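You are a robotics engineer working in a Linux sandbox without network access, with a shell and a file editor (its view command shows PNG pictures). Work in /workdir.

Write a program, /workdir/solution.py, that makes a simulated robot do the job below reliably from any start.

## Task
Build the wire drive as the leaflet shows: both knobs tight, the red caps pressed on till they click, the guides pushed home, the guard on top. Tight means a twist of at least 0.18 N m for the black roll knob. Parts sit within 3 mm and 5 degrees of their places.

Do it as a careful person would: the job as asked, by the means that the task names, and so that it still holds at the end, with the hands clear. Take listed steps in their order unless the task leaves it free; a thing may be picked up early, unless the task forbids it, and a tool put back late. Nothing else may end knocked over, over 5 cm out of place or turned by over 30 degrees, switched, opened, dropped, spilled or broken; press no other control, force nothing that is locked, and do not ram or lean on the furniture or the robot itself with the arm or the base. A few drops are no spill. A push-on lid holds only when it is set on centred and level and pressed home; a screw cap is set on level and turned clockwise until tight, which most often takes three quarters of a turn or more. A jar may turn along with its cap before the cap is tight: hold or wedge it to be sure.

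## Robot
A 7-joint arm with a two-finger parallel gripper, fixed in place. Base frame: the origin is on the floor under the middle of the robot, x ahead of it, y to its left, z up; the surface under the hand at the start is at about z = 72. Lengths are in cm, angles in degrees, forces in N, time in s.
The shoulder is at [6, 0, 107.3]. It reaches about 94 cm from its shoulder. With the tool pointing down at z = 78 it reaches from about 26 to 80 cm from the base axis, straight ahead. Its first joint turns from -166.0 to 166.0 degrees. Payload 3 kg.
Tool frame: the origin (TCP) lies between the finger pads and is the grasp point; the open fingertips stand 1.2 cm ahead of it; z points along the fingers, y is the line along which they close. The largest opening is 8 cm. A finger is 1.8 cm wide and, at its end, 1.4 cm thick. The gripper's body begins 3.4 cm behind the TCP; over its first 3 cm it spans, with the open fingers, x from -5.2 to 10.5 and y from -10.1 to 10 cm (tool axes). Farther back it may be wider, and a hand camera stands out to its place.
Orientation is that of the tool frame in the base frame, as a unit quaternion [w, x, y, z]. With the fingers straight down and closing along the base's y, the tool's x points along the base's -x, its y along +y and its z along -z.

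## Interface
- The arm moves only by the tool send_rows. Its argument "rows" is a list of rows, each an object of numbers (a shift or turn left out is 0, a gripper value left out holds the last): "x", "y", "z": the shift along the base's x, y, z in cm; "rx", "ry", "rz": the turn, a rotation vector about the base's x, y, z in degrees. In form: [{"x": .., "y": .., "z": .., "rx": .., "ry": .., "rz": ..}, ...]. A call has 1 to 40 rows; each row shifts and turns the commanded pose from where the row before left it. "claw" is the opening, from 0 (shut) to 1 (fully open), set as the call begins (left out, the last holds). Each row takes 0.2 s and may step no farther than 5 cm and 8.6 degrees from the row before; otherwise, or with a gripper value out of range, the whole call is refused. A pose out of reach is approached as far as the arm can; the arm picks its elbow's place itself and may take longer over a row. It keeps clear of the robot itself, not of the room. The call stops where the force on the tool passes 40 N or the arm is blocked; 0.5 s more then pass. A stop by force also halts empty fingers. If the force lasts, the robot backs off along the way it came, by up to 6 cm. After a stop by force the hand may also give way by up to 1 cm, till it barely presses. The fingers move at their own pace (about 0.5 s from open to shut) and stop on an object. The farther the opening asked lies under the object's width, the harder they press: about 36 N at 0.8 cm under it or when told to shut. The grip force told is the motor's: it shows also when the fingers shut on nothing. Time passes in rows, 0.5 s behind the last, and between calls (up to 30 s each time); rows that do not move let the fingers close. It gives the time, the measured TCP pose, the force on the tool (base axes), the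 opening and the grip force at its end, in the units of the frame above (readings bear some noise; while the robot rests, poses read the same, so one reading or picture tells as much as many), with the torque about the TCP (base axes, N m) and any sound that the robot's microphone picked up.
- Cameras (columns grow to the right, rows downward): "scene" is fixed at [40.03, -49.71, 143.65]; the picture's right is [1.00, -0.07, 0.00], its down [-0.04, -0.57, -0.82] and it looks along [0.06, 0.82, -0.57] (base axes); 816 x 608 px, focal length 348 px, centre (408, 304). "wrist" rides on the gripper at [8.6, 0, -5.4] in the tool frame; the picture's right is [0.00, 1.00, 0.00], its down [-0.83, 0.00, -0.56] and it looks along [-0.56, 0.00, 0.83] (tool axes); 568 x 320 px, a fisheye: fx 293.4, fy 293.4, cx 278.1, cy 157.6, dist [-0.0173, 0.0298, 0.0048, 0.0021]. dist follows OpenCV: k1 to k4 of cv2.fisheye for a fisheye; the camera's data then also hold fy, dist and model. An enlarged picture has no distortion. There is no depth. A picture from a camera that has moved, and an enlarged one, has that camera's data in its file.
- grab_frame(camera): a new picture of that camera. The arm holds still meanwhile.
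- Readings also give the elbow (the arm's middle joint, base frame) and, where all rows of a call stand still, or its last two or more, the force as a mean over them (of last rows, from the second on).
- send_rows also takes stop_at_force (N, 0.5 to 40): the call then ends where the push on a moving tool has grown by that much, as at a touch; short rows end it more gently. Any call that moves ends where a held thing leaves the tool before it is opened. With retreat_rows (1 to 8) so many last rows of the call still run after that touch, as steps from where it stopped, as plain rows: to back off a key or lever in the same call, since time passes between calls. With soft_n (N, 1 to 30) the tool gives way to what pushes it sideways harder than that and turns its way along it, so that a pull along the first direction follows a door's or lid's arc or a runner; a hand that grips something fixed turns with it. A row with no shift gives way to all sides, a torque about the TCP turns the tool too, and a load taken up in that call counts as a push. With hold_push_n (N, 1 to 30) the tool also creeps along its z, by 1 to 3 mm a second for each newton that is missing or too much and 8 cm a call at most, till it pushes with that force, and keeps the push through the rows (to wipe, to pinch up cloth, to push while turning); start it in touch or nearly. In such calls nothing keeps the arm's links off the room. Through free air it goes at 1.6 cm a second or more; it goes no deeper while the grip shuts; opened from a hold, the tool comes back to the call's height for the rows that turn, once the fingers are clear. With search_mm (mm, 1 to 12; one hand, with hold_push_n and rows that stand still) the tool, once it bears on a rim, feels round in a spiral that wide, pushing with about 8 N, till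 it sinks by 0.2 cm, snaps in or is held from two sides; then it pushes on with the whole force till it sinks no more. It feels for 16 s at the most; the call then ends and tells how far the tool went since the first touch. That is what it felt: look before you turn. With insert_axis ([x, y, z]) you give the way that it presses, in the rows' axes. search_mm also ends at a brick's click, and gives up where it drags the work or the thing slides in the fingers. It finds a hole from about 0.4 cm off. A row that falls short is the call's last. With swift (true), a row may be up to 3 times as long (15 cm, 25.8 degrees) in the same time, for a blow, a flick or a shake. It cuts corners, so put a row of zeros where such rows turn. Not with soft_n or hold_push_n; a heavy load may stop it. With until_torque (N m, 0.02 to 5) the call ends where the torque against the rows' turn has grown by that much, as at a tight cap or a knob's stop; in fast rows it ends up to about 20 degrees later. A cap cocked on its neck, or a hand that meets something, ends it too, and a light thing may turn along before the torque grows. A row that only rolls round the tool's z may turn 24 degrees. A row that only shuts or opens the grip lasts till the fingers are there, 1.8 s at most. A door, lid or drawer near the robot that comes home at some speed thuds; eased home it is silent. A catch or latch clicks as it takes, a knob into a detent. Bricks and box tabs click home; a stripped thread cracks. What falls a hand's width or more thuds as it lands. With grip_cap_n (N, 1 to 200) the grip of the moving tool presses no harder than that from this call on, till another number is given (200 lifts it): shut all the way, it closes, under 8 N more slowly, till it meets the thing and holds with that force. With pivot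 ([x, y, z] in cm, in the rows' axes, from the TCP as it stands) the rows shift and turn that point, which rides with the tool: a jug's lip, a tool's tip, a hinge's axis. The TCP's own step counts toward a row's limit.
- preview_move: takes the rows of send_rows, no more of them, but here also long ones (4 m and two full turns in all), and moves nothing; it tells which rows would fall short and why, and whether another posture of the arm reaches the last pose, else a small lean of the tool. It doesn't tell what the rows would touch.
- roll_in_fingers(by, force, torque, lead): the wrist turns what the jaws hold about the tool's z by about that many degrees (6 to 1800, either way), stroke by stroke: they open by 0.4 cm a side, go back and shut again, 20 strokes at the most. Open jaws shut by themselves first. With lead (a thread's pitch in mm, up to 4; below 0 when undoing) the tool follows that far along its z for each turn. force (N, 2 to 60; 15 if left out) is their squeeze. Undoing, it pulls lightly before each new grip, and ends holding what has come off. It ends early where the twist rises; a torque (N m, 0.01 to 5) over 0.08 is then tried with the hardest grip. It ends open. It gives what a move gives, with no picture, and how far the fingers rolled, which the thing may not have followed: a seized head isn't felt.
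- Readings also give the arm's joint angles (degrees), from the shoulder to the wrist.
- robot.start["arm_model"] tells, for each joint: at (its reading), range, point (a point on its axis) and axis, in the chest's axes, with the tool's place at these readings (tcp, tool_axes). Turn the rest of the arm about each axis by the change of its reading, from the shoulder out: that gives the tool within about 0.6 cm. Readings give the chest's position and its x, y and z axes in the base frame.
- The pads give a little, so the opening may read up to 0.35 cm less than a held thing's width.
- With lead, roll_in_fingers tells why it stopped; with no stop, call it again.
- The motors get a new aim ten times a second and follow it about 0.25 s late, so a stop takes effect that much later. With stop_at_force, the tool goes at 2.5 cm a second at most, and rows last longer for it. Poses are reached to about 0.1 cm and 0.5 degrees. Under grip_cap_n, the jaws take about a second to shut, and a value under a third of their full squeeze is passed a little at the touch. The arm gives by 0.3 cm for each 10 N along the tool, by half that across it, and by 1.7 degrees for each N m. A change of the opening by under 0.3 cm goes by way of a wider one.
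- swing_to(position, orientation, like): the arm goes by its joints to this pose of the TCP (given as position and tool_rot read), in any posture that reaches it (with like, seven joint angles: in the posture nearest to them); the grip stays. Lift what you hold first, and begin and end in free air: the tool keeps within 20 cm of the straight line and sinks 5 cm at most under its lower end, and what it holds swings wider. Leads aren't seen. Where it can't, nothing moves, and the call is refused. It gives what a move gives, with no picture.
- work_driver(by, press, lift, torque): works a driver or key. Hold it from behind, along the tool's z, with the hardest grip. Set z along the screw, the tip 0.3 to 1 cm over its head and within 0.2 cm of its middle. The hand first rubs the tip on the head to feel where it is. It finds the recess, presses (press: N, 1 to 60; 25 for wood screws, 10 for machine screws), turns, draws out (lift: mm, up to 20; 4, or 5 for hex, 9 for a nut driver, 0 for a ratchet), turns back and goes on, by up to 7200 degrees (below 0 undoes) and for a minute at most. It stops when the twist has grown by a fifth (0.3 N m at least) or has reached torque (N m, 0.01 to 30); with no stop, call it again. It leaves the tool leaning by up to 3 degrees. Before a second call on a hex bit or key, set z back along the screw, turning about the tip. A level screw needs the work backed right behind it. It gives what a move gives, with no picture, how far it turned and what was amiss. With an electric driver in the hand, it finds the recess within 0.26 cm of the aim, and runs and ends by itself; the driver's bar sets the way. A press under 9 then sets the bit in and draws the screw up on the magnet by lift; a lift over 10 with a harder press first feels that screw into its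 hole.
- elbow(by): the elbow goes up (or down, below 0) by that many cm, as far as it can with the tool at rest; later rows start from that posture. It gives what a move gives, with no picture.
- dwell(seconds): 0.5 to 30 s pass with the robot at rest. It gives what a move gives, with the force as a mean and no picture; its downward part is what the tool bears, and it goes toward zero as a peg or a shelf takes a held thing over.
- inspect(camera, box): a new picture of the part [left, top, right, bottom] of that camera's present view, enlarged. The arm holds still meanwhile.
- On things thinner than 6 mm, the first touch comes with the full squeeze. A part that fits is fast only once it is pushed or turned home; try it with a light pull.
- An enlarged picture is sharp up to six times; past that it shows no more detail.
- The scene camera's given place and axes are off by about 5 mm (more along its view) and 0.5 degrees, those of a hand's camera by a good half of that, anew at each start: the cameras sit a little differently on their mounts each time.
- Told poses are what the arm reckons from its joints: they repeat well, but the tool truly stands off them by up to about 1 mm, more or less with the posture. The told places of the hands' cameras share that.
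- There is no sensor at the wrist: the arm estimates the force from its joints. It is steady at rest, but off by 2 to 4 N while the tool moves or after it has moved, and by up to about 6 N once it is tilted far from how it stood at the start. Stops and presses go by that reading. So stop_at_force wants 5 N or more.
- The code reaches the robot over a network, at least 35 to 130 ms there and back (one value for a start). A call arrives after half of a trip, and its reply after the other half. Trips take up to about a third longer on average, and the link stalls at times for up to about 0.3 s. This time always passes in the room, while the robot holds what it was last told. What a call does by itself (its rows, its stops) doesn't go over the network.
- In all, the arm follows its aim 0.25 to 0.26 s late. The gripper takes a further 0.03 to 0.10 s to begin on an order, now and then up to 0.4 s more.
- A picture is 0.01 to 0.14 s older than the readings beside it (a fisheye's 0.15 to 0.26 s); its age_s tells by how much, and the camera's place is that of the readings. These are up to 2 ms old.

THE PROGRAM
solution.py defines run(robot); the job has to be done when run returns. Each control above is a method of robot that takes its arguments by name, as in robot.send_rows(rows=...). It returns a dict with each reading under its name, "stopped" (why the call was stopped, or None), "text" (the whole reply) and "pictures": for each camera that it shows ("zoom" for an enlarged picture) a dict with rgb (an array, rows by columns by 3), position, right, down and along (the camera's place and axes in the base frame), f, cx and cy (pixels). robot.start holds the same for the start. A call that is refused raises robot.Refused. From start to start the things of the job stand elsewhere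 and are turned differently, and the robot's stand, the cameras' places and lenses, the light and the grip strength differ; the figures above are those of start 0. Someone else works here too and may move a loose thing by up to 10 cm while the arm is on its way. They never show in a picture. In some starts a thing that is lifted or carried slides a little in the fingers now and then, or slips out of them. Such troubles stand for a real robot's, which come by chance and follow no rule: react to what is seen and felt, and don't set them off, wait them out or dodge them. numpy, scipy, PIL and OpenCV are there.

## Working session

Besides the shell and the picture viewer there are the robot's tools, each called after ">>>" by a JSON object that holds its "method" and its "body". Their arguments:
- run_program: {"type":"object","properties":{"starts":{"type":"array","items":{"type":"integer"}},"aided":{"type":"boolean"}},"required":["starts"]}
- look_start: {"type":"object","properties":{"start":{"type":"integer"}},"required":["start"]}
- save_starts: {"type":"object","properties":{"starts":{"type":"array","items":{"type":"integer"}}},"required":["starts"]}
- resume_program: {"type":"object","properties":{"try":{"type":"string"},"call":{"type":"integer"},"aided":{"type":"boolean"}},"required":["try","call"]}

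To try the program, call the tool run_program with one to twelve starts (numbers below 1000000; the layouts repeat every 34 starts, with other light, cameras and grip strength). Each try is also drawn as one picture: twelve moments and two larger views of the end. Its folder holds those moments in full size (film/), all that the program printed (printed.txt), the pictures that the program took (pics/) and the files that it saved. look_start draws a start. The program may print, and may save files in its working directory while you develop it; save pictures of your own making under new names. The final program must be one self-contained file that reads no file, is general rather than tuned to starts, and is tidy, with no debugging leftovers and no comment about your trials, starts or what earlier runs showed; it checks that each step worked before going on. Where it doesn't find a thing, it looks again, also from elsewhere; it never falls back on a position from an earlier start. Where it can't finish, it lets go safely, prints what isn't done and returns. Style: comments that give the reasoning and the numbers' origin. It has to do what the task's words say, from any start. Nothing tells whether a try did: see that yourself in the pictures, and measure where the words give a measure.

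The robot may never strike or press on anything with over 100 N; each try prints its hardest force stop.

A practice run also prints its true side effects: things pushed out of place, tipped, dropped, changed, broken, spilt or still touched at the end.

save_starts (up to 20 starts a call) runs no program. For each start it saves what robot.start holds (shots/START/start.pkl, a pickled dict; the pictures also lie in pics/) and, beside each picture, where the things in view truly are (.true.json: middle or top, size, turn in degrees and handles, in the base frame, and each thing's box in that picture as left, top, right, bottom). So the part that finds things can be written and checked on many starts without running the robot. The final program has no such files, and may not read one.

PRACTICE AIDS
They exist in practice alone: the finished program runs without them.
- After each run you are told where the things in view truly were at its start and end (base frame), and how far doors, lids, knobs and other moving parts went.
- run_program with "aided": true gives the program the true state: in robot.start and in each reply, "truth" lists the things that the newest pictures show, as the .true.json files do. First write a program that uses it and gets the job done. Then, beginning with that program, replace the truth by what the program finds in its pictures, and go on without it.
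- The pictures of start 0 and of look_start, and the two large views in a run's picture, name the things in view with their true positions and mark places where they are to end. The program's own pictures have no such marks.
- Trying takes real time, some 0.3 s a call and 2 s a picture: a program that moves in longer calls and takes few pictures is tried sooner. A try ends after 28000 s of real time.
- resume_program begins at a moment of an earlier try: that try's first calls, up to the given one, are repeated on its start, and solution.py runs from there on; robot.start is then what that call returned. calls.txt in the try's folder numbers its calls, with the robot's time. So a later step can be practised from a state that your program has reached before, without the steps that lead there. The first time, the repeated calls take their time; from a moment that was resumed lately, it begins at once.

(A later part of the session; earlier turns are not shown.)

```bash
cd /workdir; cat src/80_assemble.py
```

```text
# ---------------------------------------------------------------------------
# Fitting parts to the housing
# ---------------------------------------------------------------------------

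ATTEMPTS = 20
# Places tried round the measured one: along the camera's view, where that is the less sure, and across it.
HOPS = [(0, 0), (0.08, 0), (-0.08, 0), (0, 0.06), (0, -0.06), (0, 0), (0.16, 0), (-0.16, 0), (0, 0.13), (0, -0.13),
        (0.25, 0), (-0.25, 0)]
PUSH = 13               # N; a cap clicks at 10
PITCH = 0.1             # of the knobs' thread
THREAD = 6 * 360        # degrees from the first touch to the seat
TIGHT = 0.18            # N m
CLUTCH = 28             # N of grip, under which the pads slip on a knob at about 0.27 N m
MOST_FRICTION = 0.1     # N m that the wrist reads while a knob runs freely
SCREW_HEIGHT = 4.55     # of the TCP over the plate: the pads on the knob's head, the fingers' backs clear of the pins


class Builder(Handler):
    def __init__(self, robot):
        super().__init__(robot)
        self.way_out = np.zeros(3)      # the shift that frees a part that is on its way in
        self.placed = None              # a part that has been let go in its seat, till it is seen to be home
        self.fast = False               # whether the hand has felt that part to be home, clicked or tight

    def line_up(self, place, gap, radius):
        """Measures housing and part in one picture. Gives the tool pose that has the part at its place in the housing."""
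        view = self.arm.picture(self.arm.pose(self.hold.pose.p) - gap / 2 * (self.bench.housing * place).axis, radius)
        held, before = self.measure_hold(view), self.bench.housing
        if not self.measure_housing(view, self.hold.solid.placed(self.arm.pose), narrow=radius < 8):
            self.go(self.arm.aim.shifted(EZ * 6))
            self.find_housing()
        if not alike(before, self.bench.housing, 1.0, 3):
            raise Setback("the housing has moved")
        if held < 0.4:
            raise Setback("it does not sit in the fingers as it should")
        return self.bench.housing * place * self.hold.pose.inverse()

    def proud(self, seat):
        """How far the held part still stands out of its seat."""
        return (self.bench.housing * seat.pose).local(self.arm.pose(self.hold.pose.p))[2]

    def enter(self, seat, tool):
        """Slides the held part in as far as the tool pose has it. Where it is held up, it tries next to that."""
        arm, hold, home = self.arm, self.hold, self.bench.housing * seat.pose
        kind, goal, across = seat.kind, tool * hold.pose, tool.R[:, 1]
        left = home.local(goal.p)[2]
        # A knob stops where its thread begins, a cap at its catch.
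        enough = seat.rim - 0.28 if kind in (KNOB, CAP) else min(left + 0.35, seat.rim - 0.2)
        for ahead, aside in HOPS:
            hop = ahead * np.cross(across, home.axis) + aside * across
            rim = goal.shifted(hop + home.axis * (seat.rim + 0.2 - left)) * hold.pose.inverse()
            if angle_between(rim.axis, tool.axis) > 6:
                raise Setback("it has tipped in the fingers")
            self.approach(rim, force=10)
            arm.trim(rim, hold.pose(-EZ * kind.half_height), home.axis)
            deep = arm.aim.shifted(home.axis * (max(left, 0.1) - self.proud(seat)))
            self.approach(deep, step=0.1 if kind is CAP else 0.2)
            if arm.reply["stopped"]:        # the push may have made it slide between the pads
                self.measure_hold(arm.picture(arm.pose(hold.pose.p), kind.reach + 1))
            if self.proud(seat) < enough:
                return
            arm.move(arm.aim.shifted(home.axis * 0.4))
        raise Setback("it does not go in")

    def twist(self, readings=12):
        """The mean torque against turning on slowly. Single readings scatter by 0.08 N m."""
        torques = []
        for _ in range(readings):
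            self.arm.roll(-6)
            torques.append(self.arm.reply["moment"][2])
        return np.mean(torques)

    def start_thread(self, planner):
        """The first stroke on a knob keeps the hand as it holds it, and presses a little for the thread to catch."""
        arm = self.arm
        centre = arm.pose(self.hold.pose.p)
        ahead = planner.sweep(self.over_knob(centre))[0]
        arm.follow([level(centre - EZ * 0.1 * angle / ahead, angle) * arm.aim.shifted(-centre)
                    for angle in np.linspace(0, ahead, int(-ahead / 7) + 2)[1:]])
        return centre, -ahead

    def over_knob(self, centre):
        return Pose([*centre[:2], self.bench.housing.p[2] + SCREW_HEIGHT], tool_axes(tool_yaw(self.arm.aim.R)))

    def screw(self, planner, centre, turned):
        """Turns the knob on in strokes till the pads slip on it, as a clutch would. True if they did."""
        arm, width = self.arm, KNOB.width
        arm.set_opening(width + 0.5)
        self.go(self.over_knob(centre))
        ahead, back = planner.sweep(arm.aim)
        start = spun(self.over_knob(centre), -back)
        stroke, rewind, free, tight = back - ahead, back, None, 0
        # The twist is felt early on, for the joint's own friction, and again once the knob can be down.
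        while turned < 2 * THREAD and tight < 2:
            arm.roll(rewind)
            self.go(start)
            if abs(arm.set_opening(0, grip_cap_n=CLUTCH) - width) > 0.3:
                break
            turned, rewind = turned + stroke, stroke
            feel = free is None or turned > THREAD + 60
            arm.roll(feel * 72 - stroke, PITCH * stroke / 360 * (turned < THREAD))
            if free is None:
                free = min(self.twist(), MOST_FRICTION)
            elif feel:
                tight = tight + 1 if self.twist() - free > 0.55 * TIGHT else 0
            arm.set_opening(width + 0.5)
            self.go(self.over_knob(centre))
        arm.set_opening(width + 0.5, grip_cap_n=200)
        return tight == 2

    def install(self, planner, seat, plan):
        """Brings the held part into its seat and lets go of it there."""
        arm, kind = self.arm, seat.kind
        place = self.bench.housing.inverse() * plan.part
        left = seat.pose.local(place.p)[2]
        out = plan.part.axis * (seat.run + 0.4 - left)
        self.travel(planner, plan.tool.shifted(out + EZ * LOOK_HEIGHT))
        tool = self.line_up(place, 6, max(9, kind.reach + 1))
        if not alike(tool, plan.tool, 1.2, 6):
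            raise Setback("it has shifted in the fingers")
        self.go(tool.shifted(out + EZ * 1.5))
        self.go(tool.shifted(out), step=0.75, settle=1)
        tool = self.line_up(place, 2, min(11, kind.reach + 3.5))
        self.way_out, arm.heard = out, ""
        self.enter(seat, tool)
        if kind in GUIDES and left < 0.1:
            self.approach(arm.aim.shifted(-0.8 * plan.part.axis), force=PUSH, step=0.1)
        self.way_out, self.fast = np.zeros(3), False
        self.placed = Part(kind, arm.pose * self.hold.pose)
        self.bench.loose.append(self.placed)
        if kind is KNOB:
            begun = self.start_thread(planner)
            self.hold = None        # the stud has it now
            self.fast = self.screw(planner, *begun)
        else:
            self.release()
        self.withdraw()

    def withdraw(self, **options):
        self.go(self.arm.aim.shifted(EZ * 2), step=1.0)
        self.go(self.arm.aim.shifted(EZ * 4), settle=1, **options)

    def secure(self, seat):
        """Looks whether the placed part is home. If not, it presses or tightens it and looks again."""
        bench, kind, part = self.bench, seat.kind, self.placed
        for tries in range(3):
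            pose, agreement = self.inspect_seat(seat)
            seen, proud = agreement > 0.45, pose.p[2]
            flush = agreement > 0.6 and proud < 0.15 and angle_between(pose.axis, EZ) < 3.5
            home = self.fast and seen and proud < 0.28 or flush and kind not in (KNOB, CAP)
            if agreement > SURE:
                part.pose = bench.housing * seat.pose * pose
            # A knob that stands 0.5 cm proud has not caught its thread.
            if home or tries == 2 or kind is KNOB and not (seen and proud < 0.5):
                break
            self.fast = self.tighten(seat, proud) if kind is KNOB else self.press(seat)
        self.placed = None
        if not home:
            raise Setback("it is not home")
        bench.loose = [other for other in bench.loose if other is not part]
        bench.done.append(seat)

    def tighten(self, seat, proud):
        """Goes back to a knob that is on its thread."""
        centre = (self.bench.housing * seat.pose).p
        tool = Pose(self.over_knob(centre).p, self.planner(self.placed).pressing(seat, self.bench.housing, 2)[0].tool.R)
        self.travel(self.planner(), tool.shifted(EZ * 3), KNOB.width + PICK_PLAY)
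        if self.approach(tool) > 0.3:
            raise Setback("the fingers met something")
        tight = self.screw(self.planner(self.placed), centre, THREAD - 360 * proud / PITCH)
        self.withdraw()
        return tight

    def press(self, seat):
        """Presses the placed part home with the fingertips. True if they felt it there, and a cap has clicked."""
        arm, home = self.arm, self.bench.housing * seat.pose
        left = max(0.0, home.local(self.placed.pose.p)[2])
        plan, opening = self.planner(self.placed).pressing(seat, self.bench.housing, left + 0.6)
        if not plan:
            return False
        # A guide that is only part of the way in droops, and jams unless the push begins by lifting its head.
        sag, give = (0.5 * left, 0.03) if seat.kind in GUIDES else (0.0, 0.06)
        clear = plan.tool.shifted(home.axis * (left + 0.6) - EZ * sag)
        self.travel(self.planner(), clear.shifted(EZ * LOOK_HEIGHT), opening)
        self.approach(clear, step=1.0)
        if sag > 0.15:
            self.approach(clear.shifted(home.axis * -0.5), PUSH, step=0.25)
            self.approach(plan.tool.shifted(home.axis * 0.6 * left), PUSH, step=0.15)
        for force in (PUSH, 1.5 * PUSH, 2 * PUSH):
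            self.approach(plan.tool.shifted(-home.axis * give * force), force, step=0.1)
            proud = (arm.pose.p - plan.tool.p) @ home.axis
            fast = abs(proud) < 0.25 and (seat.kind is not CAP or "snap" in arm.heard or force == 2 * PUSH)
            if fast or proud < -0.25:
                break
        self.go(plan.tool.shifted(home.axis * (max(proud, 0) + 0.5)), step=0.5)
        self.withdraw(claw=0.6)
        return fast

    def inspect_seat(self, seat):
        """The part's pose in its seat's frame as a picture shows it, and how well."""
        kind = seat.kind
        view = self.arm.picture((self.bench.housing * seat.pose).p, min(11, kind.reach + 3.5))
        self.measure_housing(view, seat.solid.placed(self.bench.housing), narrow=True)
        home, screens = self.bench.housing * seat.pose, self.bench.drive
        lifts = np.outer(np.arange(-0.1, seat.run, 0.05), home.axis)
        starts = [spun(home, spin) for spin in ((0, 15, 30) if kind is KNOB else (0,))]
        starts += [start.shifted(lifts[rate_shifts(kind.shape, start, view, lifts, 0.04, screens).argmax()]) for start in starts]
        spread = np.r_[0.04 + 0.2 * abs(home.axis), 2, 2, 3]
        pose, agreement = max((fit(kind.shape, start, [view], spread, [0.15, 0.1, 0.05, 0.04], screens) for start in starts),
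                              key=lambda found: found[1])
        return home.inverse() * pose, agreement

    def recover(self):
        """Gets the hand up and out after a setback, and lets go of a part that it no longer holds properly."""
        arm = self.arm
        if self.hold and arm.opening > 0.2:
            arm.move(arm.aim.shifted(self.way_out), step=0.5, stop_at_force=15)
        self.way_out = np.zeros(3)
        arm.move(arm.aim.shifted(EZ * np.clip(PLATE_TOP + 11 - arm.aim.p[2], 0, 8)), step=1.5, stop_at_force=20)
        if self.hold and abs(arm.opening - self.hold.width) > 0.45:
            self.let_go()

    def attempt(self, seat):
        """Takes a part if the hand is empty, and fits it, or puts it down to be taken in a better way."""
        if self.setbacks:
            self.recover()
        if self.bench.housing is None:
            self.survey()
        if self.bumped:
            self.bumped = False
            self.find_housing()
        if self.placed:
            self.face(self.planner(), (self.bench.housing * seat.pose).p, [17, 21, 26])
        else:
            if self.hold and self.hold.setbacks > 2:
                self.let_go()
            if not self.hold:
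                self.take(*self.choose(seat))
            planner = self.planner()
            plan = planner.seating(self.hold, seat, self.bench.housing)
            if not plan or self.hold.setbacks > 1:
                return self.put_down(planner, seat)
            self.install(planner, seat, plan)
        return self.secure(seat)

    def build(self, seat):
        """True once the seat holds its part."""
        for _ in range(ATTEMPTS):
            try:
                self.attempt(seat)
                self.setbacks = 0
            except (Setback, self.arm.robot.Refused) as reason:
                print(f"{seat.kind.name}: {reason}; trying again")
                self.setbacks += 1
                if self.hold:
                    self.hold.setbacks += 1
            if seat in self.bench.done:
                return True
        return False

    def retire(self):
        """Ends with nothing in the hand, and the hand clear of everything."""
        try:
            self.recover()
            if self.hold:
                self.let_go()
                self.recover()
            self.go(self.arm.aim.shifted(EZ * np.clip(PLATE_TOP + 20 - self.arm.aim.p[2], 0, 12)))
        except (Setback, self.arm.robot.Refused) as reason:
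            print(f"could not get clear: {reason}")
```

```bash
cd /workdir; cat src/50_arm.py src/70_build.py src/90_run.py; cat dev/aid.py
```

```text
# ---------------------------------------------------------------------------
# The arm
# ---------------------------------------------------------------------------

DOWN = np.diag([-1.0, 1.0, -1.0])      # fingers down, the camera looking towards +x
ROW_SHIFT, ROW_TURN, ROW_ROLL, MAX_ROWS = 4.5, 8.3, 23, 40    # just inside the limits of send_rows
FULL_OPENING = 8.0


def tool_axes(yaw, pitch=0.0):
    """Fingers down and the camera looking along yaw; pitch > 0 lifts the camera."""
    return about(EZ, yaw) @ about(EY, pitch) @ DOWN


def tool_yaw(R):
    return heading(R[..., 1]) - 90


class Kinematics:
    """What the arm reaches with its elbow up. The sizes are those of robot.start["arm_model"]."""
    UPPER, FORE = 32.66, 39.28      # shoulder to elbow, elbow to wrist
    CRANK = 12.1                    # angle between the forearm's axis and the line to the elbow
    ASIDE, AHEAD = 8.8, 20.7        # from the wrist to the TCP, across and along the tool
    SPAN = 24.0, 71.3               # shoulder to wrist, with the elbow a little inside its limits

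    def __init__(self, start):
        chest = Pose(start["chest position"], np.array(start["chest axes"]).T)
        self.shoulder = chest(start["arm_model"]["point"][1])

    def bearing(self, point):
        return heading(point - self.shoulder)

    def radius(self, point):
        return np.linalg.norm((point - self.shoulder)[..., :2], axis=-1)

    def solve(self, poses):
        """Whether the poses are in easy reach, the wrist's places, and the last joint's turn from its middle."""
        z = poses.axis
        hinge = unit(np.cross(EZ, poses.p - self.shoulder))     # the sixth joint's axis
        for _ in range(6):
            offset = unit(np.cross(z, hinge))
            wrist = poses.p - self.AHEAD * z - self.ASIDE * offset
            span = np.linalg.norm(wrist - self.shoulder, axis=-1)
            side = unit(np.cross(EZ, wrist - self.shoulder))
            cosine = (span ** 2 + self.FORE ** 2 - self.UPPER ** 2) / (2 * span * self.FORE)
            dip = np.arccos(np.clip(cosine, -1, 1))[..., None] + np.radians(self.CRANK)
            straight = unit(wrist - self.shoulder)
            forearm = np.cos(dip) * straight + np.sin(dip) * np.cross(side, straight)
            # With tool and forearm nearly in line the arm swings its elbow instead of its wrist.
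            across = np.cross(forearm, z)
            hinge = unit(across * np.sign(dot(across, side) + 0.1)[..., None] + 0.15 * side)
        bend = np.degrees(np.arctan2(dot(forearm, offset), dot(forearm, z)))
        roll = wrap(np.degrees(np.arctan2(dot(offset, poses.R[..., 1]), -dot(offset, poses.R[..., 0]))) + 45)
        most_roll = np.interp(angle_between(forearm, z), [10, 35], [100, 152])     # the joint allows 164
        ok = (span > self.SPAN[0]) & (span < self.SPAN[1]) & (bend > -24) & (abs(roll) < most_roll)
        return ok, wrist, roll

    def twist(self, pose):
        """The tool's yaw, unwrapped so that the last joint stays within its range."""
        rough = self.bearing(pose.p) + 45 - self.solve(pose)[2]
        return rough + wrap(tool_yaw(pose.R) - rough)


class Arm:
    """Sends the rows, and keeps the latest readings and the commanded pose."""

    def __init__(self, robot):
        self.robot = robot
        self.joints = Kinematics(robot.start)
        self.read(robot.start)
        self.aim = self.pose
        self.lens = View(robot.start["pictures"]["wrist"]).within(self.pose)
        self.heard = ""

    def read(self, reply):
        w, x, y, z = reply["tool_rot"]
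        self.pose = Pose(reply["position"], Rotation.from_quat([x, y, z, w]).as_matrix())
        self.force = np.array(reply.get("mean force", reply["wrist_force"]))
        self.opening = reply["opening"]
        self.reply = reply

    def call(self, control, aim=None, **arguments):
        """Runs a control. Rows count from the commanded pose, which is `aim` if all went
        as sent. Otherwise it is reckoned from the measured pose and the arm's give."""
        self.read(getattr(self.robot, control)(**arguments))
        self.heard += str(self.reply.get("heard", ""))
        give = self.pose.R @ (self.force @ self.pose.R * [0.015, 0.015, 0.03])
        felt = self.pose.shifted(-give if np.linalg.norm(self.force) > 3.5 else 0)
        if aim is None or self.reply["stopped"] or np.linalg.norm(aim.p - felt.p) > 0.3:
            self.aim = felt
        else:
            # Joint friction scatters single readings, so they are only blended in.
            self.aim = Pose(aim.p + 0.2 * (felt.p - aim.p), turn(0.2 * turn_vector(felt.R @ aim.R.T)) @ aim.R)
        return self.reply

    def blend(self, a, b, share):
        """The pose that share of the way from a to b, turning the way the last joint allows."""
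        yaw_a, yaw_b = self.joints.twist(a), self.joints.twist(b)
        lean_a = about(EZ, -yaw_a) @ a.R
        lean = turn_vector(about(EZ, -yaw_b) @ b.R @ lean_a.T)
        R = about(EZ, yaw_a + share * (yaw_b - yaw_a)) @ about(lean, share) @ lean_a
        return Pose(a.p + np.multiply.outer(share, b.p - a.p), R)

    def between(self, a, b, step, step_turn):
        """Poses from a to b, one for each row."""
        R = self.blend(a, b, np.linspace(0, 1, 11)).R
        turned = 10 * np.linalg.norm(turn_vector(R[1:] @ R[:-1].swapaxes(1, 2)), axis=1).max()
        n = int(np.ceil(max(np.linalg.norm(b.p - a.p) / step, turned / step_turn)))
        return list(self.blend(a, b, np.arange(1, n + 1) / n))

    def rows(self, poses):
        steps = [np.r_[b.p - a.p, turn_vector(b.R @ a.R.T)] for a, b in zip([self.aim] + poses, poses)]
        return [dict(zip(("x", "y", "z", "rx", "ry", "rz"), step.tolist())) for step in steps]

    def path(self, start, goals, step=ROW_SHIFT, step_turn=ROW_TURN):
        """One pose for each row. It waits a row at each corner, which the arm would cut."""
        poses = []
        for a, b in zip([start, *goals], goals):
            if not alike(a, b, 0.002, 0.02):
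                poses += poses[-1:] + self.between(a, b, step, step_turn)
        return poses or [goals[-1]]

    def move(self, *goals, step=ROW_SHIFT, settle=0, **options):
        """Goes through the goals in straight lines. True unless it was stopped."""
        return self.follow(self.path(self.aim, goals, step) + [goals[-1]] * settle, **options)

    def follow(self, poses, **options):
        rows = self.rows(poses)
        for i in range(0, len(rows), MAX_ROWS):
            if self.call("send_rows", poses[i:i + MAX_ROWS][-1], rows=rows[i:i + MAX_ROWS], **options)["stopped"]:
                return False
        return True

    def trim(self, goal, point, axis):
        """Joint friction leaves the tool up to 1 mm off. This aims further till, seen along
        the axis, the point of the tool is where the goal has it."""
        for _ in range(4):
            miss = goal(point) - self.pose(point)
            miss -= axis * (miss @ axis)
            if np.linalg.norm(miss) < 0.025:
                break
            self.move(self.aim.shifted(miss))

    def roll(self, angle, sink=0.0):
        """Turns the upright tool about itself, which may go in longer rows than other turns."""
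        n = int(np.ceil(abs(angle) / ROW_ROLL))
        aim = Pose(self.aim.p - EZ * sink, about(EZ, angle) @ self.aim.R)
        return not self.call("send_rows", aim, rows=[{"rz": angle / n, "z": -sink / n}] * n)["stopped"]

    def set_opening(self, width, **options):
        claw = float(np.clip(width / FULL_OPENING, 0, 1))
        self.call("send_rows", self.aim, rows=[{}], claw=claw, **options)
        return self.opening

    @property
    def hand(self):
        return (fingers(self.opening) + Solid(PALM.pieces[:1])).placed(self.pose)

    def calibrate(self):
        """The camera sits up to 0.8 cm off its told place. The pads, which it always sees, say how."""
        view, pads = self.picture(self.pose(EZ * 0.3), 6.5).within(self.pose), pad_edges(self.opening)
        view.hand = Solid()
        shifts = grid(*[np.arange(-0.96, 0.97, 0.08)] * 3)
        rough = Pose(shifts[rate_shifts(pads, Pose(), view, shifts, 0.06).argmax()])
        found, agreement = fit(pads, rough, [view], [1, 1, 1, 0, 0, 0], [0.2, 0.12, 0.06, 0.05])
        self.lens.camera = found.inverse() * self.lens.camera
        return agreement

    def picture(self, point, radius):
        """An enlarged wrist picture of what lies within `radius` of the point."""
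        target = self.pose.local(point)
        half = max(self.lens.f * np.arctan(radius / np.linalg.norm(target - self.lens.eye)), self.lens.size[0] / 12)
        middle = np.clip(self.lens.pixels(target), 20, self.lens.size - 20)
        # The box has to stay within the frame; the enlargement is square about its middle.
        half = np.minimum(half, np.minimum(middle, self.lens.size - middle))
        reply = self.robot.inspect(camera="wrist", box=np.r_[middle - half, middle + half].tolist())
        # The camera's told place strays by 1 mm from the told tool, to which it is in truth fixed.
        return View(reply["pictures"]["zoom"], self.pose * self.lens.camera, self.hand)


def alike(a, b, distance, angle):
    return np.linalg.norm(a.p - b.p) < distance and np.linalg.norm(turn_vector(a.R @ b.R.T)) < angle


# ---------------------------------------------------------------------------
# Handling parts
# ---------------------------------------------------------------------------

class Handler(Scout):
    """Takes parts and puts them down."""

    def measure_hold(self, view):
        """Finds how the part really sits between the pads, which leave it free along x and z and about y."""
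        hold, view = self.hold, view.within(self.arm.pose)
        kind, ticks = hold.kind, np.arange(-0.8, 0.81, 0.08)
        shifts = grid(ticks, [0], ticks)
        guesses = []
        for tilt in (0, -8, 8, -16, 16):
            pose = Pose(hold.pose.p, turn(EY * tilt) @ hold.pose.R)
            rating = rate_shifts(kind.shape, pose, view, shifts, 0.05) - 0.04 * np.linalg.norm(shifts, axis=1)
            guesses.append((rating.max(), pose.shifted(shifts[rating.argmax()])))
        starts = [hold.pose] + [pose for _, pose in sorted(guesses, key=lambda guess: -guess[0])[:2]]
        spread = [0.2, 0.02, 0.2, 0.5, 4, 0.5 if kind in (BLOCK, *GUIDES) else 5]
        fits = [fit(kind.shape, spun(start, spin), [view], spread, [0.15, 0.1, 0.06, 0.04, 0.03])
                for start in starts for spin in ((0, 15, 30) if kind is KNOB else (0,))]
        # Seen end on, a part shows few edges and fits them well, so a change of tilt has to pay for itself.
        pose, agreement = max(fits, key=lambda found: found[1] - 0.008 * angle_between(found[0].axis, hold.pose.axis))
        if agreement > 0.4:
            hold.pose = matched(hold.pose, pose, kind)
        return agreement

    def choose(self, seat):
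        """A part for the seat that has just been seen, the grasp for it, and the planner that found that."""
        bench, blocked = self.bench, []
        for _ in range(6):
            parts = [part for part in bench.likeliest(seat.kind) if part not in blocked]
            if not parts or blocked and len(blocked) == bench.wanted(seat.kind):
                break
            part = self.visit(parts[0])
            # The clutter's outline and height are upper bounds. They are eased if they leave no way.
            for ease in (0, 1.5, 3, 5) if part else ():
                apart = np.linalg.norm((bench.clutter - part.pose.p)[:, :2], axis=1)
                planner = Planner(self.arm, bench.obstacles(part), (bench.clutter - EZ * ease)[apart > ease])
                grasp = planner.pick(part, seat, bench.housing)
                if grasp:
                    return planner, part, grasp
            blocked += filter(None, [part])
        self.survey()
        raise Setback("the hand cannot get at it" if blocked else "it was not found")

    def take(self, planner, part, grasp):
        arm, hold = self.arm, grasp.hold
        above = grasp.tool.shifted(EZ * LOOK_HEIGHT)
        self.travel(planner, above, hold.width + PICK_PLAY)
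        seen = self.look_at(part)
        if seen is None:
            raise Setback("it is no longer there")
        pose = matched(grasp.part, seen.pose, part.kind) * hold.pose.inverse()
        self.go(pose.shifted(EZ * (LOOK_HEIGHT - 1.2)))
        if self.approach(pose) > 0.3:
            raise Setback("the fingers met something")
        hold.pose = hold.pose.shifted(arm.pose.local(pose.p) * [1, 0, 1])       # the jaws centre it along y
        if not part.kind.narrowest - 0.4 < arm.set_opening(0) < hold.width + 0.4:
            arm.set_opening(hold.width + PICK_PLAY)
            raise Setback("the fingers missed it")
        hold.width = min(hold.width, arm.opening + 0.2)
        self.hold = hold
        self.bench.loose.remove(part)
        self.go(arm.aim.shifted(EZ * 2), step=1.0)
        self.go(above, settle=1)
        self.measure_hold(arm.picture(arm.pose(hold.pose.p), part.kind.reach + 1))

    def release(self):
        self.arm.set_opening(self.hold.width + RELEASE_PLAY)
        self.hold = None

    def let_go(self):
        """Frees the fingers of whatever they hold, however it sits, just above a free spot."""
        arm, kind = self.arm, self.hold.kind
        if arm.opening > 0.2:
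            self.hold = Hold(kind, self.hold.pose, arm.opening)
            planner = self.planner()
            spot = min(planner.clearings(self.bench.table)[:4], key=lambda spot: np.linalg.norm(spot - arm.pose.p))
            tools = Pose(np.tile(spot + EZ * 1.4, (24, 1)), tool_axes(np.arange(0, 360, 15)))
            tool = tools[planner.crowding(tools, planner.effort(tools), arm.opening + PICK_PLAY).argmin()]
            self.travel(planner, tool.shifted(EZ * LOOK_HEIGHT))
            self.approach(tool, force=6)
            arm.set_opening(arm.opening + PICK_PLAY)
        self.hold = None
        # It lies somewhere under the hand.
        self.bench.loose.append(Part(kind, Pose([*arm.pose.p[:2], BOARD_TOP]), 1.0))

    def put_down(self, planner, seat):
        """Sets the held part down where, and the way up, it can best be taken anew."""
        arm, hold, best = self.arm, self.hold, Plan(np.inf)
        for rank, tilt in enumerate(hold.kind.rests):
            for plan in planner.restings(hold, tilt, self.bench.table)[:16]:
                if best.cost > DETOUR * rank + 10:
                    next_time = planner.pick(settled(plan, tilt), seat, self.bench.housing)
                    best = min(best, Plan(plan.cost + next_time.cost, plan.tool, hold))
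            if best:
                break
        else:
            raise Setback("there is no place to put it down")
        above = best.tool.shifted(EZ * LOOK_HEIGHT)
        self.travel(planner, above)
        self.go(best.tool.shifted(EZ * 1.5))
        self.approach(best.tool, step=0.3)
        self.release()
        arm.set_opening(hold.width + 2 * PICK_PLAY)
        self.bench.loose.append(settled(best, tilt))
        self.go(above, step=2)


def settled(plan, tilt):
    """The part as it will lie once it is let go."""
    kind, pose = plan.hold.kind, plan.part
    axis = {0: EZ, 90: unit(pose.axis * [1, 1, 0]), 180: -EZ}[tilt]
    rest = Pose(pose.p, shortest_turn(pose.axis, axis) @ pose.R)
    was, now = (at(kind.shape.solid.wire)[:, 2].min() for at in (pose, rest))
    return Part(kind, rest.shifted(EZ * (was - now - 0.1)))


def run(robot):
    builder = Builder(robot)
    builder.arm.calibrate()
    # Each step covers or crowds those before it, so the work ends at the first that fails.
    for seat in SEATS:
        if not builder.build(seat):
            break
    builder.retire()
    left = [seat.kind.name for seat in SEATS if seat not in builder.bench.done]
    print("Not fitted: " + ", ".join(left) if left else "The wire drive is built.")


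# ---- development only ----
import pickle,time
np.set_printoptions(suppress=True,precision=3,linewidth=170)
LOG=[]
def log(*a): print(f"[{LOG[0].arm.reply.get('t',0):6.1f}]",*a,flush=True)
def ps(P): return f"{P.p.round(3)} {turn_vector(P.R).round(1)}"
PICS=[]; STORED=[]
_pic=Arm.picture
def _picture(self,point,radius):
    v=_pic(self,point,radius); v.n=len(PICS)+len(STORED); PICS.append(v); v.marks=[]; v.opening=self.opening; v.tool=self.pose; v.t=self.reply.get('t',0)
    if len(PICS)>7: flush(PICS.pop(0))
    return v
Arm.picture=_picture
def flush(v):
    im=(255*(v.rgb/255.)**.75).astype(np.uint8).copy()
    for px,col in v.marks:
        for u in px: cv2.circle(im,tuple((u*16).astype(int).tolist()),12,col,-1,cv2.LINE_AA,4)
    cv2.imwrite(f'm{v.n:03d}.jpg',im[...,::-1])
    STORED.append(dict(jpg=cv2.imencode('.jpg',v.rgb,[cv2.IMWRITE_JPEG_QUALITY,97,cv2.IMWRITE_JPEG_SAMPLING_FACTOR,0x111111])[1],f=v.f,c=v.centre,cam=(v.camera.p,v.camera.R),tool=(v.tool.p,v.tool.R),opening=v.opening,t=v.t,note=getattr(v,'note',{})))
def dump_pics():
    for v in PICS: flush(v)
    pickle.dump(STORED,open('views.pkl','wb'))
def mark(v,shape,pose,screens,col): v.marks.append((v.pixels(pose(shape.visible_edges(v,pose,screens)[:,:3])),col))
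def note(v,**k): v.note={**getattr(v,'note',{}),**k}
def wrap_method(cls,name,after):
    old=getattr(cls,name)
    def new(self,*a,**k):
        t=time.process_time(); r=old(self,*a,**k); after(self,r,time.process_time()-t,*a,**k); return r
    setattr(cls,name,new)
def _mh(b,r,dt,view,*a,**k):
    H=b.bench.housing; log(f'  housing #{view.n} {r} a={LASTFIT[0]:.2f}',ps(H)); mark(view,b.bench.drive_shape,H,(b.hold.solid.placed(b.arm.pose) if b.hold else Solid()),(0,255,0)); note(view,housing=(H.p,H.R),done=len(b.bench.done))
wrap_method(Scout,'measure_housing',_mh)
def _mo(b,r,dt,view,*a,**k):
    h=b.hold
    if h is None: return
    log(f'  hold #{view.n} a={r:.2f} open {b.arm.opening}',h.pose.p.round(3),'axis',h.pose.axis.round(3),'spin',round(heading(h.pose.R[:,0]),1)); mark(view,h.kind.shape,b.arm.pose*h.pose,Solid(),(255,0,255)); note(view,hold=(h.kind.name,h.pose.p,h.pose.R))
wrap_method(Handler,'measure_hold',_mo)
def _fp(f,r,dt,*a,**k):
    log(f"  found #{getattr(f.view,'n','?')} {dt:.1f}s",[(p.kind.name.split()[0][:3]+p.kind.name.split()[-1],round(float(p.score),2),p.pose.p.round(2).tolist(),round(angle_between(p.pose.axis,EZ))) for p in r[:8]])
    for p in r: mark(f.view,p.kind.shape,p.pose,Solid(),(0,255,255))
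wrap_method(Finder,'parts',_fp)
def _call(a,r,dt,control,aim=None,**k):
    n=len(k.pop('rows',[])); extra=[l for l in r['text'].split('\n') if any(w in l.lower() for w in('heard','sound','click','crack','thud','stop','rolled','felt','sank','went','short'))]
    if r['stopped'] or extra or VERBOSE: log(f'   {control} n={n}',k,'->',a.pose.p.round(3),'err',None if aim is None else (a.pose.p-aim.p).round(3),'F',a.force.round(1),'M',r['moment'],'op',a.opening,'|',[e[:110] for e in extra] or r['stopped'])
wrap_method(Arm,'call',_call)
VERBOSE=False
import io,os
def save_ck(b,name):
    G=globals(); ids={id(v):k for k,v in G.items() if isinstance(v,(Kind,Shape,type)) and getattr(v,'__module__',__name__)==__name__}
    class P(pickle.Pickler):
        def persistent_id(s,o):
            if isinstance(o,Seat): return ('s',SEATS.index(o))
            if o is b.arm.robot: return ('r',0)
            if id(o) in ids: return ('g',ids[id(o)])
    keep=b.arm.reply; b.arm.reply={'t':keep['t']}; b.arm.lens.known_slopes={}
    P(open(f'ck_{name}.pkl','wb')).dump(b); b.arm.reply=keep
def load_ck(robot,f):
    class U(pickle.Unpickler):
        def persistent_load(s,i): return SEATS[i[1]] if i[0]=='s' else robot if i[0]=='r' else globals()[i[1]]
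    b=U(open(f,'rb')).load(); b.arm.read(robot.start); return b
def _is(b,r,dt,seat):
    v=PICS[-1]; mark(v,seat.kind.shape,b.bench.housing*seat.pose*r[0],Solid(),(255,0,255)); log(f'  seated #{v.n} a={r[1]:.2f}',ps(r[0]))
wrap_method(Builder,'inspect_seat',_is)
wrap_method(Builder,'proud',lambda b,r,dt,seat:log('  proud',round(r,2),'F',b.arm.force.round(1)))
def _en(b,r,dt,seat,tool):
    home=b.bench.housing*seat.pose; tip=(b.arm.pose*b.hold.pose)(-EZ*seat.kind.half_height); d=tip-home.p; y=tool.R[:,1]
    log('  entered',seat.kind.name,'|',round(float(d@np.cross(y,home.axis)),3),round(float(d@y),3))
wrap_method(Builder,'enter',_en)
wrap_method(Builder,'twist',lambda b,r,dt:log('  twist',round(r,3),'grip',b.arm.reply['finger_force'],b.arm.pose.p))
wrap_method(Builder,'screw',lambda b,r,dt,*a:log('  screwed',round(r,3)))
wrap_method(Planner,'sweep',lambda b,r,dt,*a:log('  sweep',r))

LASTFIT=[0]
_fit=fit
def fit(*a,**k):
    r=_fit(*a,**k); LASTFIT[0]=r[1]; return r
_fs=find_shape
def find_shape(shape,around,reach,yaws,views,*a,**k):
    t=time.process_time(); r=_fs(shape,around,reach,yaws,views,*a,**k); name=[n for n,v in globals().items() if v is shape] or ['GUARD' if shape is GUARD.shape else 'DRIVE']
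    log(f'  shape {name[0]} a={r[1]:.2f}',ps(r[0]),round(time.process_time()-t,1),'s')
    for v in views:
        if hasattr(v,'marks'): mark(v,shape,r[0],Solid(),(0,255,0))
    return r
def _sv(b,r,dt):
    log('  survey',round(dt),'s white',b.white,[(p.kind.name.split()[0][:3]+p.kind.name.split()[-1],round(float(p.score),2),p.pose.p.round(1).tolist()) for k in LOOSE_KINDS+[GUARD] for p in b.bench.likeliest(k)[:b.bench.wanted(k)+1]]); SURVEYS.append(0); save_ck(b,f'survey{len(SURVEYS)}')
wrap_method(Scout,'survey',_sv)
wrap_method(Handler,'choose',lambda b,r,dt,seat:log('  plan',round(r[2].cost,2),r[2].tool.p,'yaw',round(tool_yaw(r[2].tool.R)),'lean',round(angle_between(r[2].tool.axis,-EZ)),r[2].hold.pose.p,'askew',round(angle_between(r[2].hold.pose.axis,-EZ)),f'{dt:.1f}s'))
wrap_method(Handler,'put_down',lambda b,r,dt,*a:log('  put down',b.bench.loose[-1].pose.p))
wrap_method(Builder,'press',lambda b,r,dt,*a:log('  pressed',r,b.arm.heard))
wrap_method(Handler,'take',lambda b,r,dt,*a:(log('  grip',b.arm.reply['finger_force']),save_ck(b,f'{len(b.bench.done)}_{b.arm.reply["t"]:.0f}h')))
_att=Builder.attempt
def _attempt(b,seat):
    if sum(n==len(b.bench.done) for n,_ in SETBACKS)>=MAXSET: raise KeyError("too many setbacks")
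    log('===',len(b.bench.done),seat.kind.name,'(held)' if b.hold else ''); save_ck(b,f'{len(b.bench.done)}_{b.arm.reply["t"]:.0f}'); return _att(b,seat)
Builder.attempt=_attempt
_inst=Builder.install
def _install(b,pl,seat,plan):
    log('  seating',round(plan.cost,2),'yaw',round(wrap(tool_yaw(plan.tool.R)-b.bench.housing.yaw)),'drop',round((b.bench.housing*seat.pose).local(plan.part.p)[2],2)); return _inst(b,pl,seat,plan)
Builder.install=_install
_init=Builder.__init__
def _init2(b,robot): _init(b,robot); LOG.append(b)
Builder.__init__=_init2
wrap_method(Arm,'calibrate',lambda a,r,dt:log('calib',round(r,2),a.lens.eye))
_run=run; CK=None
def run(robot):
    import traceback
    try:
        if CK:
            b=load_ck(robot,CK); LOG.append(b)
            for seat in SEATS[len(b.bench.done):NSEATS]:
                if not b.build(seat): break
            b.retire()
        else: _run(robot)
    except Exception: log('CRASH',traceback.format_exc())
    finally:
        dump_pics(); print('\n'*3+' '*2600); print('END',len(LOG[0].bench.done),'done;',SETBACKS)
SURVEYS=[]; MAXSET=5; NSEATS=14; SETBACKS=[]
_si=Setback.__init__
def _si2(e,*a): Exception.__init__(e,*a); log('SETBACK',*a); SETBACKS.append((len(LOG[0].bench.done),a[0][:30]))
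Setback.__init__=_si2
```

```bash
cd /workdir; cat src/60_look.py
```

```text
# ---------------------------------------------------------------------------
# Getting about and looking
# ---------------------------------------------------------------------------

COLOURS = sorted({kind.colour for kind in LOOSE_KINDS})
SURE = 0.5      # share of a thing's edges that a picture has to bear out; right fits give 0.6 to 0.9


class Setback(Exception):
    """An attempt has gone wrong in a way that a new one may mend."""


class Scout:
    """Moves the hand about the bench and keeps track of what is where."""

    def __init__(self, robot):
        self.arm = Arm(robot)
        self.bench = Bench()
        self.white = None       # the table's colour in the wrist camera
        self.hold = None
        self.setbacks = 0       # in a row
        self.bumped = False     # whether the hand may have pushed the housing

    def planner(self, but=None):
        return Planner(self.arm, self.bench.obstacles(but), self.bench.clutter)

    def check_grip(self):
        if self.hold and abs(self.arm.opening - self.hold.width) > 0.45:
            raise Setback("it slipped in the fingers")

    def go(self, *goals, **options):
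        """A move through free air."""
        arrived = self.arm.move(*goals, **options) and alike(self.arm.pose, goals[-1], 0.8, 4)
        self.check_grip()
        if not arrived:
            self.bumped = self.bench.housing is not None
            raise Setback("the hand did not get there")

    def travel(self, planner, goal, opening=None):
        """Goes to the goal. The fingers take a new opening once the hand has risen clear."""
        if opening is None:
            load = self.hold.solid.wire if self.hold else np.zeros((0, 3))
            self.go(*planner.route(goal, load, self.arm.opening), settle=1)
        else:
            risen, *corners = planner.route(goal, np.zeros((0, 3)), opening)
            if risen.p[2] > self.arm.aim.p[2] + 0.6:
                self.go(risen)
            self.go(risen, *corners, settle=1, claw=opening / FULL_OPENING)

    def approach(self, goal, force=8, step=0.5):
        """A slow move that ends at a touch. Gives how far it is from the goal."""
        self.arm.move(goal, step=step, stop_at_force=force)
        self.check_grip()
        return np.linalg.norm(goal.p - self.arm.pose.p)

    def face(self, planner, point, distances, yaw=None, **options):
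        """Takes the camera to the best place at one of the distances from a point: after each setback, to another side."""
        yaw = (self.arm.joints.bearing(point) if yaw is None else yaw) + (0, 40, -40)[self.setbacks % 3]
        place = planner.viewpoint(point, distances, yaw, **options)
        if not place:
            raise Setback("there is no place to look from")
        self.travel(planner, place.tool, None if self.hold else FULL_OPENING)

    def view_from(self, planner, point, radius, *where, **options):
        self.face(planner, point, *where, **options)
        return self.arm.picture(point, radius)

    def survey(self):
        """Finds everything in six pictures from above the leaflet's height. Later surveys only seek the parts."""
        bench, robot, first = self.bench, self.arm.robot, self.bench.housing is None
        if first:
            fixed_views = [View(robot.grab_frame(camera=name)["pictures"][name]) for name in ("scene", "wrist")]
            bench.table = find_table(fixed_views)
        unknown = Planner(self.arm, box((-45, 45), (-20, 45), (0, LEAFLET_HEIGHT), 5).placed(bench.table))
        spots = bench.table([(-22, -7, 0), (-22, 10, 0), (0, 10, 0), (0, -7, 0), (23, -7, 0), (23, 10, 0)])
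        views = [self.view_from(unknown, spot, 24, [37, 40, 44], bench.table.yaw + 90, pitches=(20, 10, 0, -10))
                 for spot in spots]
        if first:
            self.find_furniture(fixed_views[0], views)
        bench.loose = []
        if bench.wanted(GUARD):
            rails_middle = bench.table * Pose([BOARD_OFFSET, 7, BOARD_TOP - TABLE + 2.0])
            guard = find_guard(rails_middle, 14, range(0, 180, 4), views[4:], bench.drive)
            bench.loose += [guard] * (guard.score > SURE)
        bench.clutter = find_clutter(bench.table, views, self.white, bench.obstacles())
        for view in views:
            bench.note(self.sightings(view, COLOURS, on_drive=not first), overrule=False)
        # Parts that lie right beside the clutter were taken for some of it.
        parts = union(part.solid for part in bench.believed())
        bench.clutter = bench.clutter[parts.distance(bench.clutter * [1, 1, 0] + EZ * BOARD_TOP) > 1]

    def find_furniture(self, scene, views):
        bench = self.bench
        self.white = table_colour(views)
        bench.table = table = find_table([scene] + views)
        raised, yaws = table.shifted(EZ * (BOARD_TOP - TABLE)), range(-16, 17, 2)
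        roll_board, a = find_shape(ROLL_BOARD, raised * Pose(-EX * BOARD_OFFSET), 6, yaws, views[:2], play=0.01)
        guard_board, b = find_shape(GUARD_BOARD, raised * Pose(EX * BOARD_OFFSET), 6, yaws, views[4:], play=0.01)
        leaflet, c = find_leaflet(table, [scene] + [views[i] for i in (1, 2, 5)])
        housing, d = find_shape(HOUSING, table.shifted(EZ * (PLATE_TOP - TABLE)), 14, range(0, 360, 6), views[2:3],
                                step=0.5)
        if min(a, b, c, d) < 0.45:
            raise Setback("the boards, the leaflet and the housing were not all found")
        bench.boards = ROLL_BOARD.solid.placed(roll_board) + GUARD_BOARD.solid.placed(guard_board)
        bench.leaflet, bench.housing = LEAFLET.solid.placed(leaflet), housing

    def finder(self, view):
        bench = self.bench
        guard = union(part.solid for part in bench.likeliest(GUARD))
        return Finder(view, self.white, TABLE_TOP + bench.boards + bench.drive, bench.leaflet + guard)

    def sightings(self, view, colours, wanted=lambda point: True, on_drive=False):
        """The loose parts in a view. The drive is searched only on demand, as its own details pass for parts."""
        bench, finder = self.bench, self.finder(view)
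        drive, fitted = bench.drive, bench.fitted()

        def possible(point):
            u, v, _ = bench.table.local(point)
            return abs(u) < 46 and -23 < v < 32 and wanted(point) and (on_drive or drive.distance(point)[0] > 0.15)

        maps = {name: finder.colours(name, bench.fitted(name)) for name in colours}
        parts = [part for part in finder.parts(maps, bench.believed(), possible)
                 if fitted.distance(part.pose.p)[0] > 0.1 and bench.leaflet.distance(part.pose.p)[0] > 0]
        # The rims of the tray and the bin and the drive's dark foot look much like parts.
        for part in parts:
            u, v, _ = bench.table.local(part.pose.p)
            by_foot = part.kind.colour == "black" and drive.distance(part.solid.wire).min() < 0.5
            if abs(u) > 34.5 or abs(v) > 20.5 or by_foot:
                part.score *= 0.75
        return parts

    def update(self, view, on_drive=False):
        """Brings the list of loose parts up to date. One that the view should show and doesn't loses credit."""
        bench = self.bench
        for part in bench.loose:
            if part.kind is not GUARD and view.shows(part.pose(part.kind.outline) + EZ, bench.drive, 10).all():
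                part.score /= 2
        bench.note(self.sightings(view, COLOURS, on_drive=on_drive), overrule=True)
        bench.loose = [part for part in bench.loose if part.score > 0.15]

    def look_at(self, part):
        """The part as a picture from here shows it, if it is still about there."""
        kind = part.kind
        view = self.arm.picture(part.pose.p, max(4.0, kind.reach + 1))
        if kind is GUARD:
            found = find_guard(part.pose, 2.4, range(-9, 10, 3), [view], self.bench.drive)
            return found if found.score > SURE else None
        finder = self.finder(view)
        colours = finder.colours(kind.colour)
        found = [other for other in finder.track(part, colours) if other.score > 0.35
                 and angle_between(matched(part.pose, other.pose, kind).axis, part.pose.axis) < 20]
        if found:
            return max(found, key=lambda other: other.score)
        # Half hidden, it can't be fitted. Its place stands if its colour is in whatever shows of it.
        spots = part.pose(0.7 * kind.outline)
        spots = spots[view.shows(spots + EZ * 0.3, finder.screens)]
        return part if len(spots) < 4 or sample(colours, view.pixels(spots[None])).mean() > 0.4 else None

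    def visit(self, part):
        """Takes a close look at a part and its neighbours, and a wide one if it isn't there. Gives it as seen."""
        bench, point = self.bench, part.pose.p
        on_drive = bench.drive.distance(point)[0] < 2.5
        if part.kind is GUARD:
            view = self.view_from(self.planner(), point, 20, [32, 37])
            bench.loose.remove(part)
            found = find_guard(part.pose, 12, range(0, 180, 4), [view], bench.drive)
            bench.loose += [found] * (found.score > SURE)
        else:
            self.update(self.view_from(self.planner(), point, 6.5, [19, 23, 28]), on_drive)
        for seen in bench.likeliest(part.kind):
            if seen is not part and seen.score > 0.37 and np.linalg.norm(seen.pose.p - point) < (17 if part.kind is GUARD else 2):
                return seen
        bench.loose = [other for other in bench.loose if other is not part]
        if part.score > 0.2:
            self.update(self.view_from(self.planner(), point, 16, [31, 36]), on_drive)
        return None

    def measure_housing(self, view, screens, narrow):
        """Corrects the housing's pose, also after it has been pushed a little. True if the view shows it.
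        A narrow view tells the distance poorly, so there the height stays as it was."""
        bench, shape = self.bench, self.bench.drive_shape
        ticks = np.arange(-0.48, 0.49, 0.08)
        shifts = grid(ticks, ticks, [0] if narrow else ticks[3:-3])
        pose = bench.housing.shifted(shifts[rate_shifts(shape, bench.housing, view, shifts, 0.05, screens).argmax()])
        spread = [0.2, 0.2, 0, 0, 0, 0.5] if narrow else [0.2, 0.2, 0.2, 0.15, 0.15, 0.5]
        reaches = [0.15, 0.1, 0.06, 0.04, 0.04]
        pose, agreement = fit(shape, pose, [view], spread, reaches, screens)
        if agreement < SURE:
            pose = find_shape(shape, bench.housing, 2.4, range(-12, 13, 2), [view], screens, step=0.2, play=0.01)[0]
            pose, agreement = fit(shape, pose, [view], spread, reaches, screens)
        if agreement > 0.45:
            bench.housing = pose
        return agreement > 0.45

    def find_housing(self):
        """Looks for the housing from high above, for when it is no longer where it was."""
        bench = self.bench
        view = self.view_from(self.planner(), bench.housing.p, 20, [34, 38])
        pose, agreement = find_shape(bench.drive_shape, level([*bench.housing.p[:2], PLATE_TOP], bench.housing.yaw), 13,
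                                     range(-90, 91, 5), [view], step=0.5)
        if agreement < 0.4:
            raise Setback("the housing is not to be seen")
        bench.housing = pose
```

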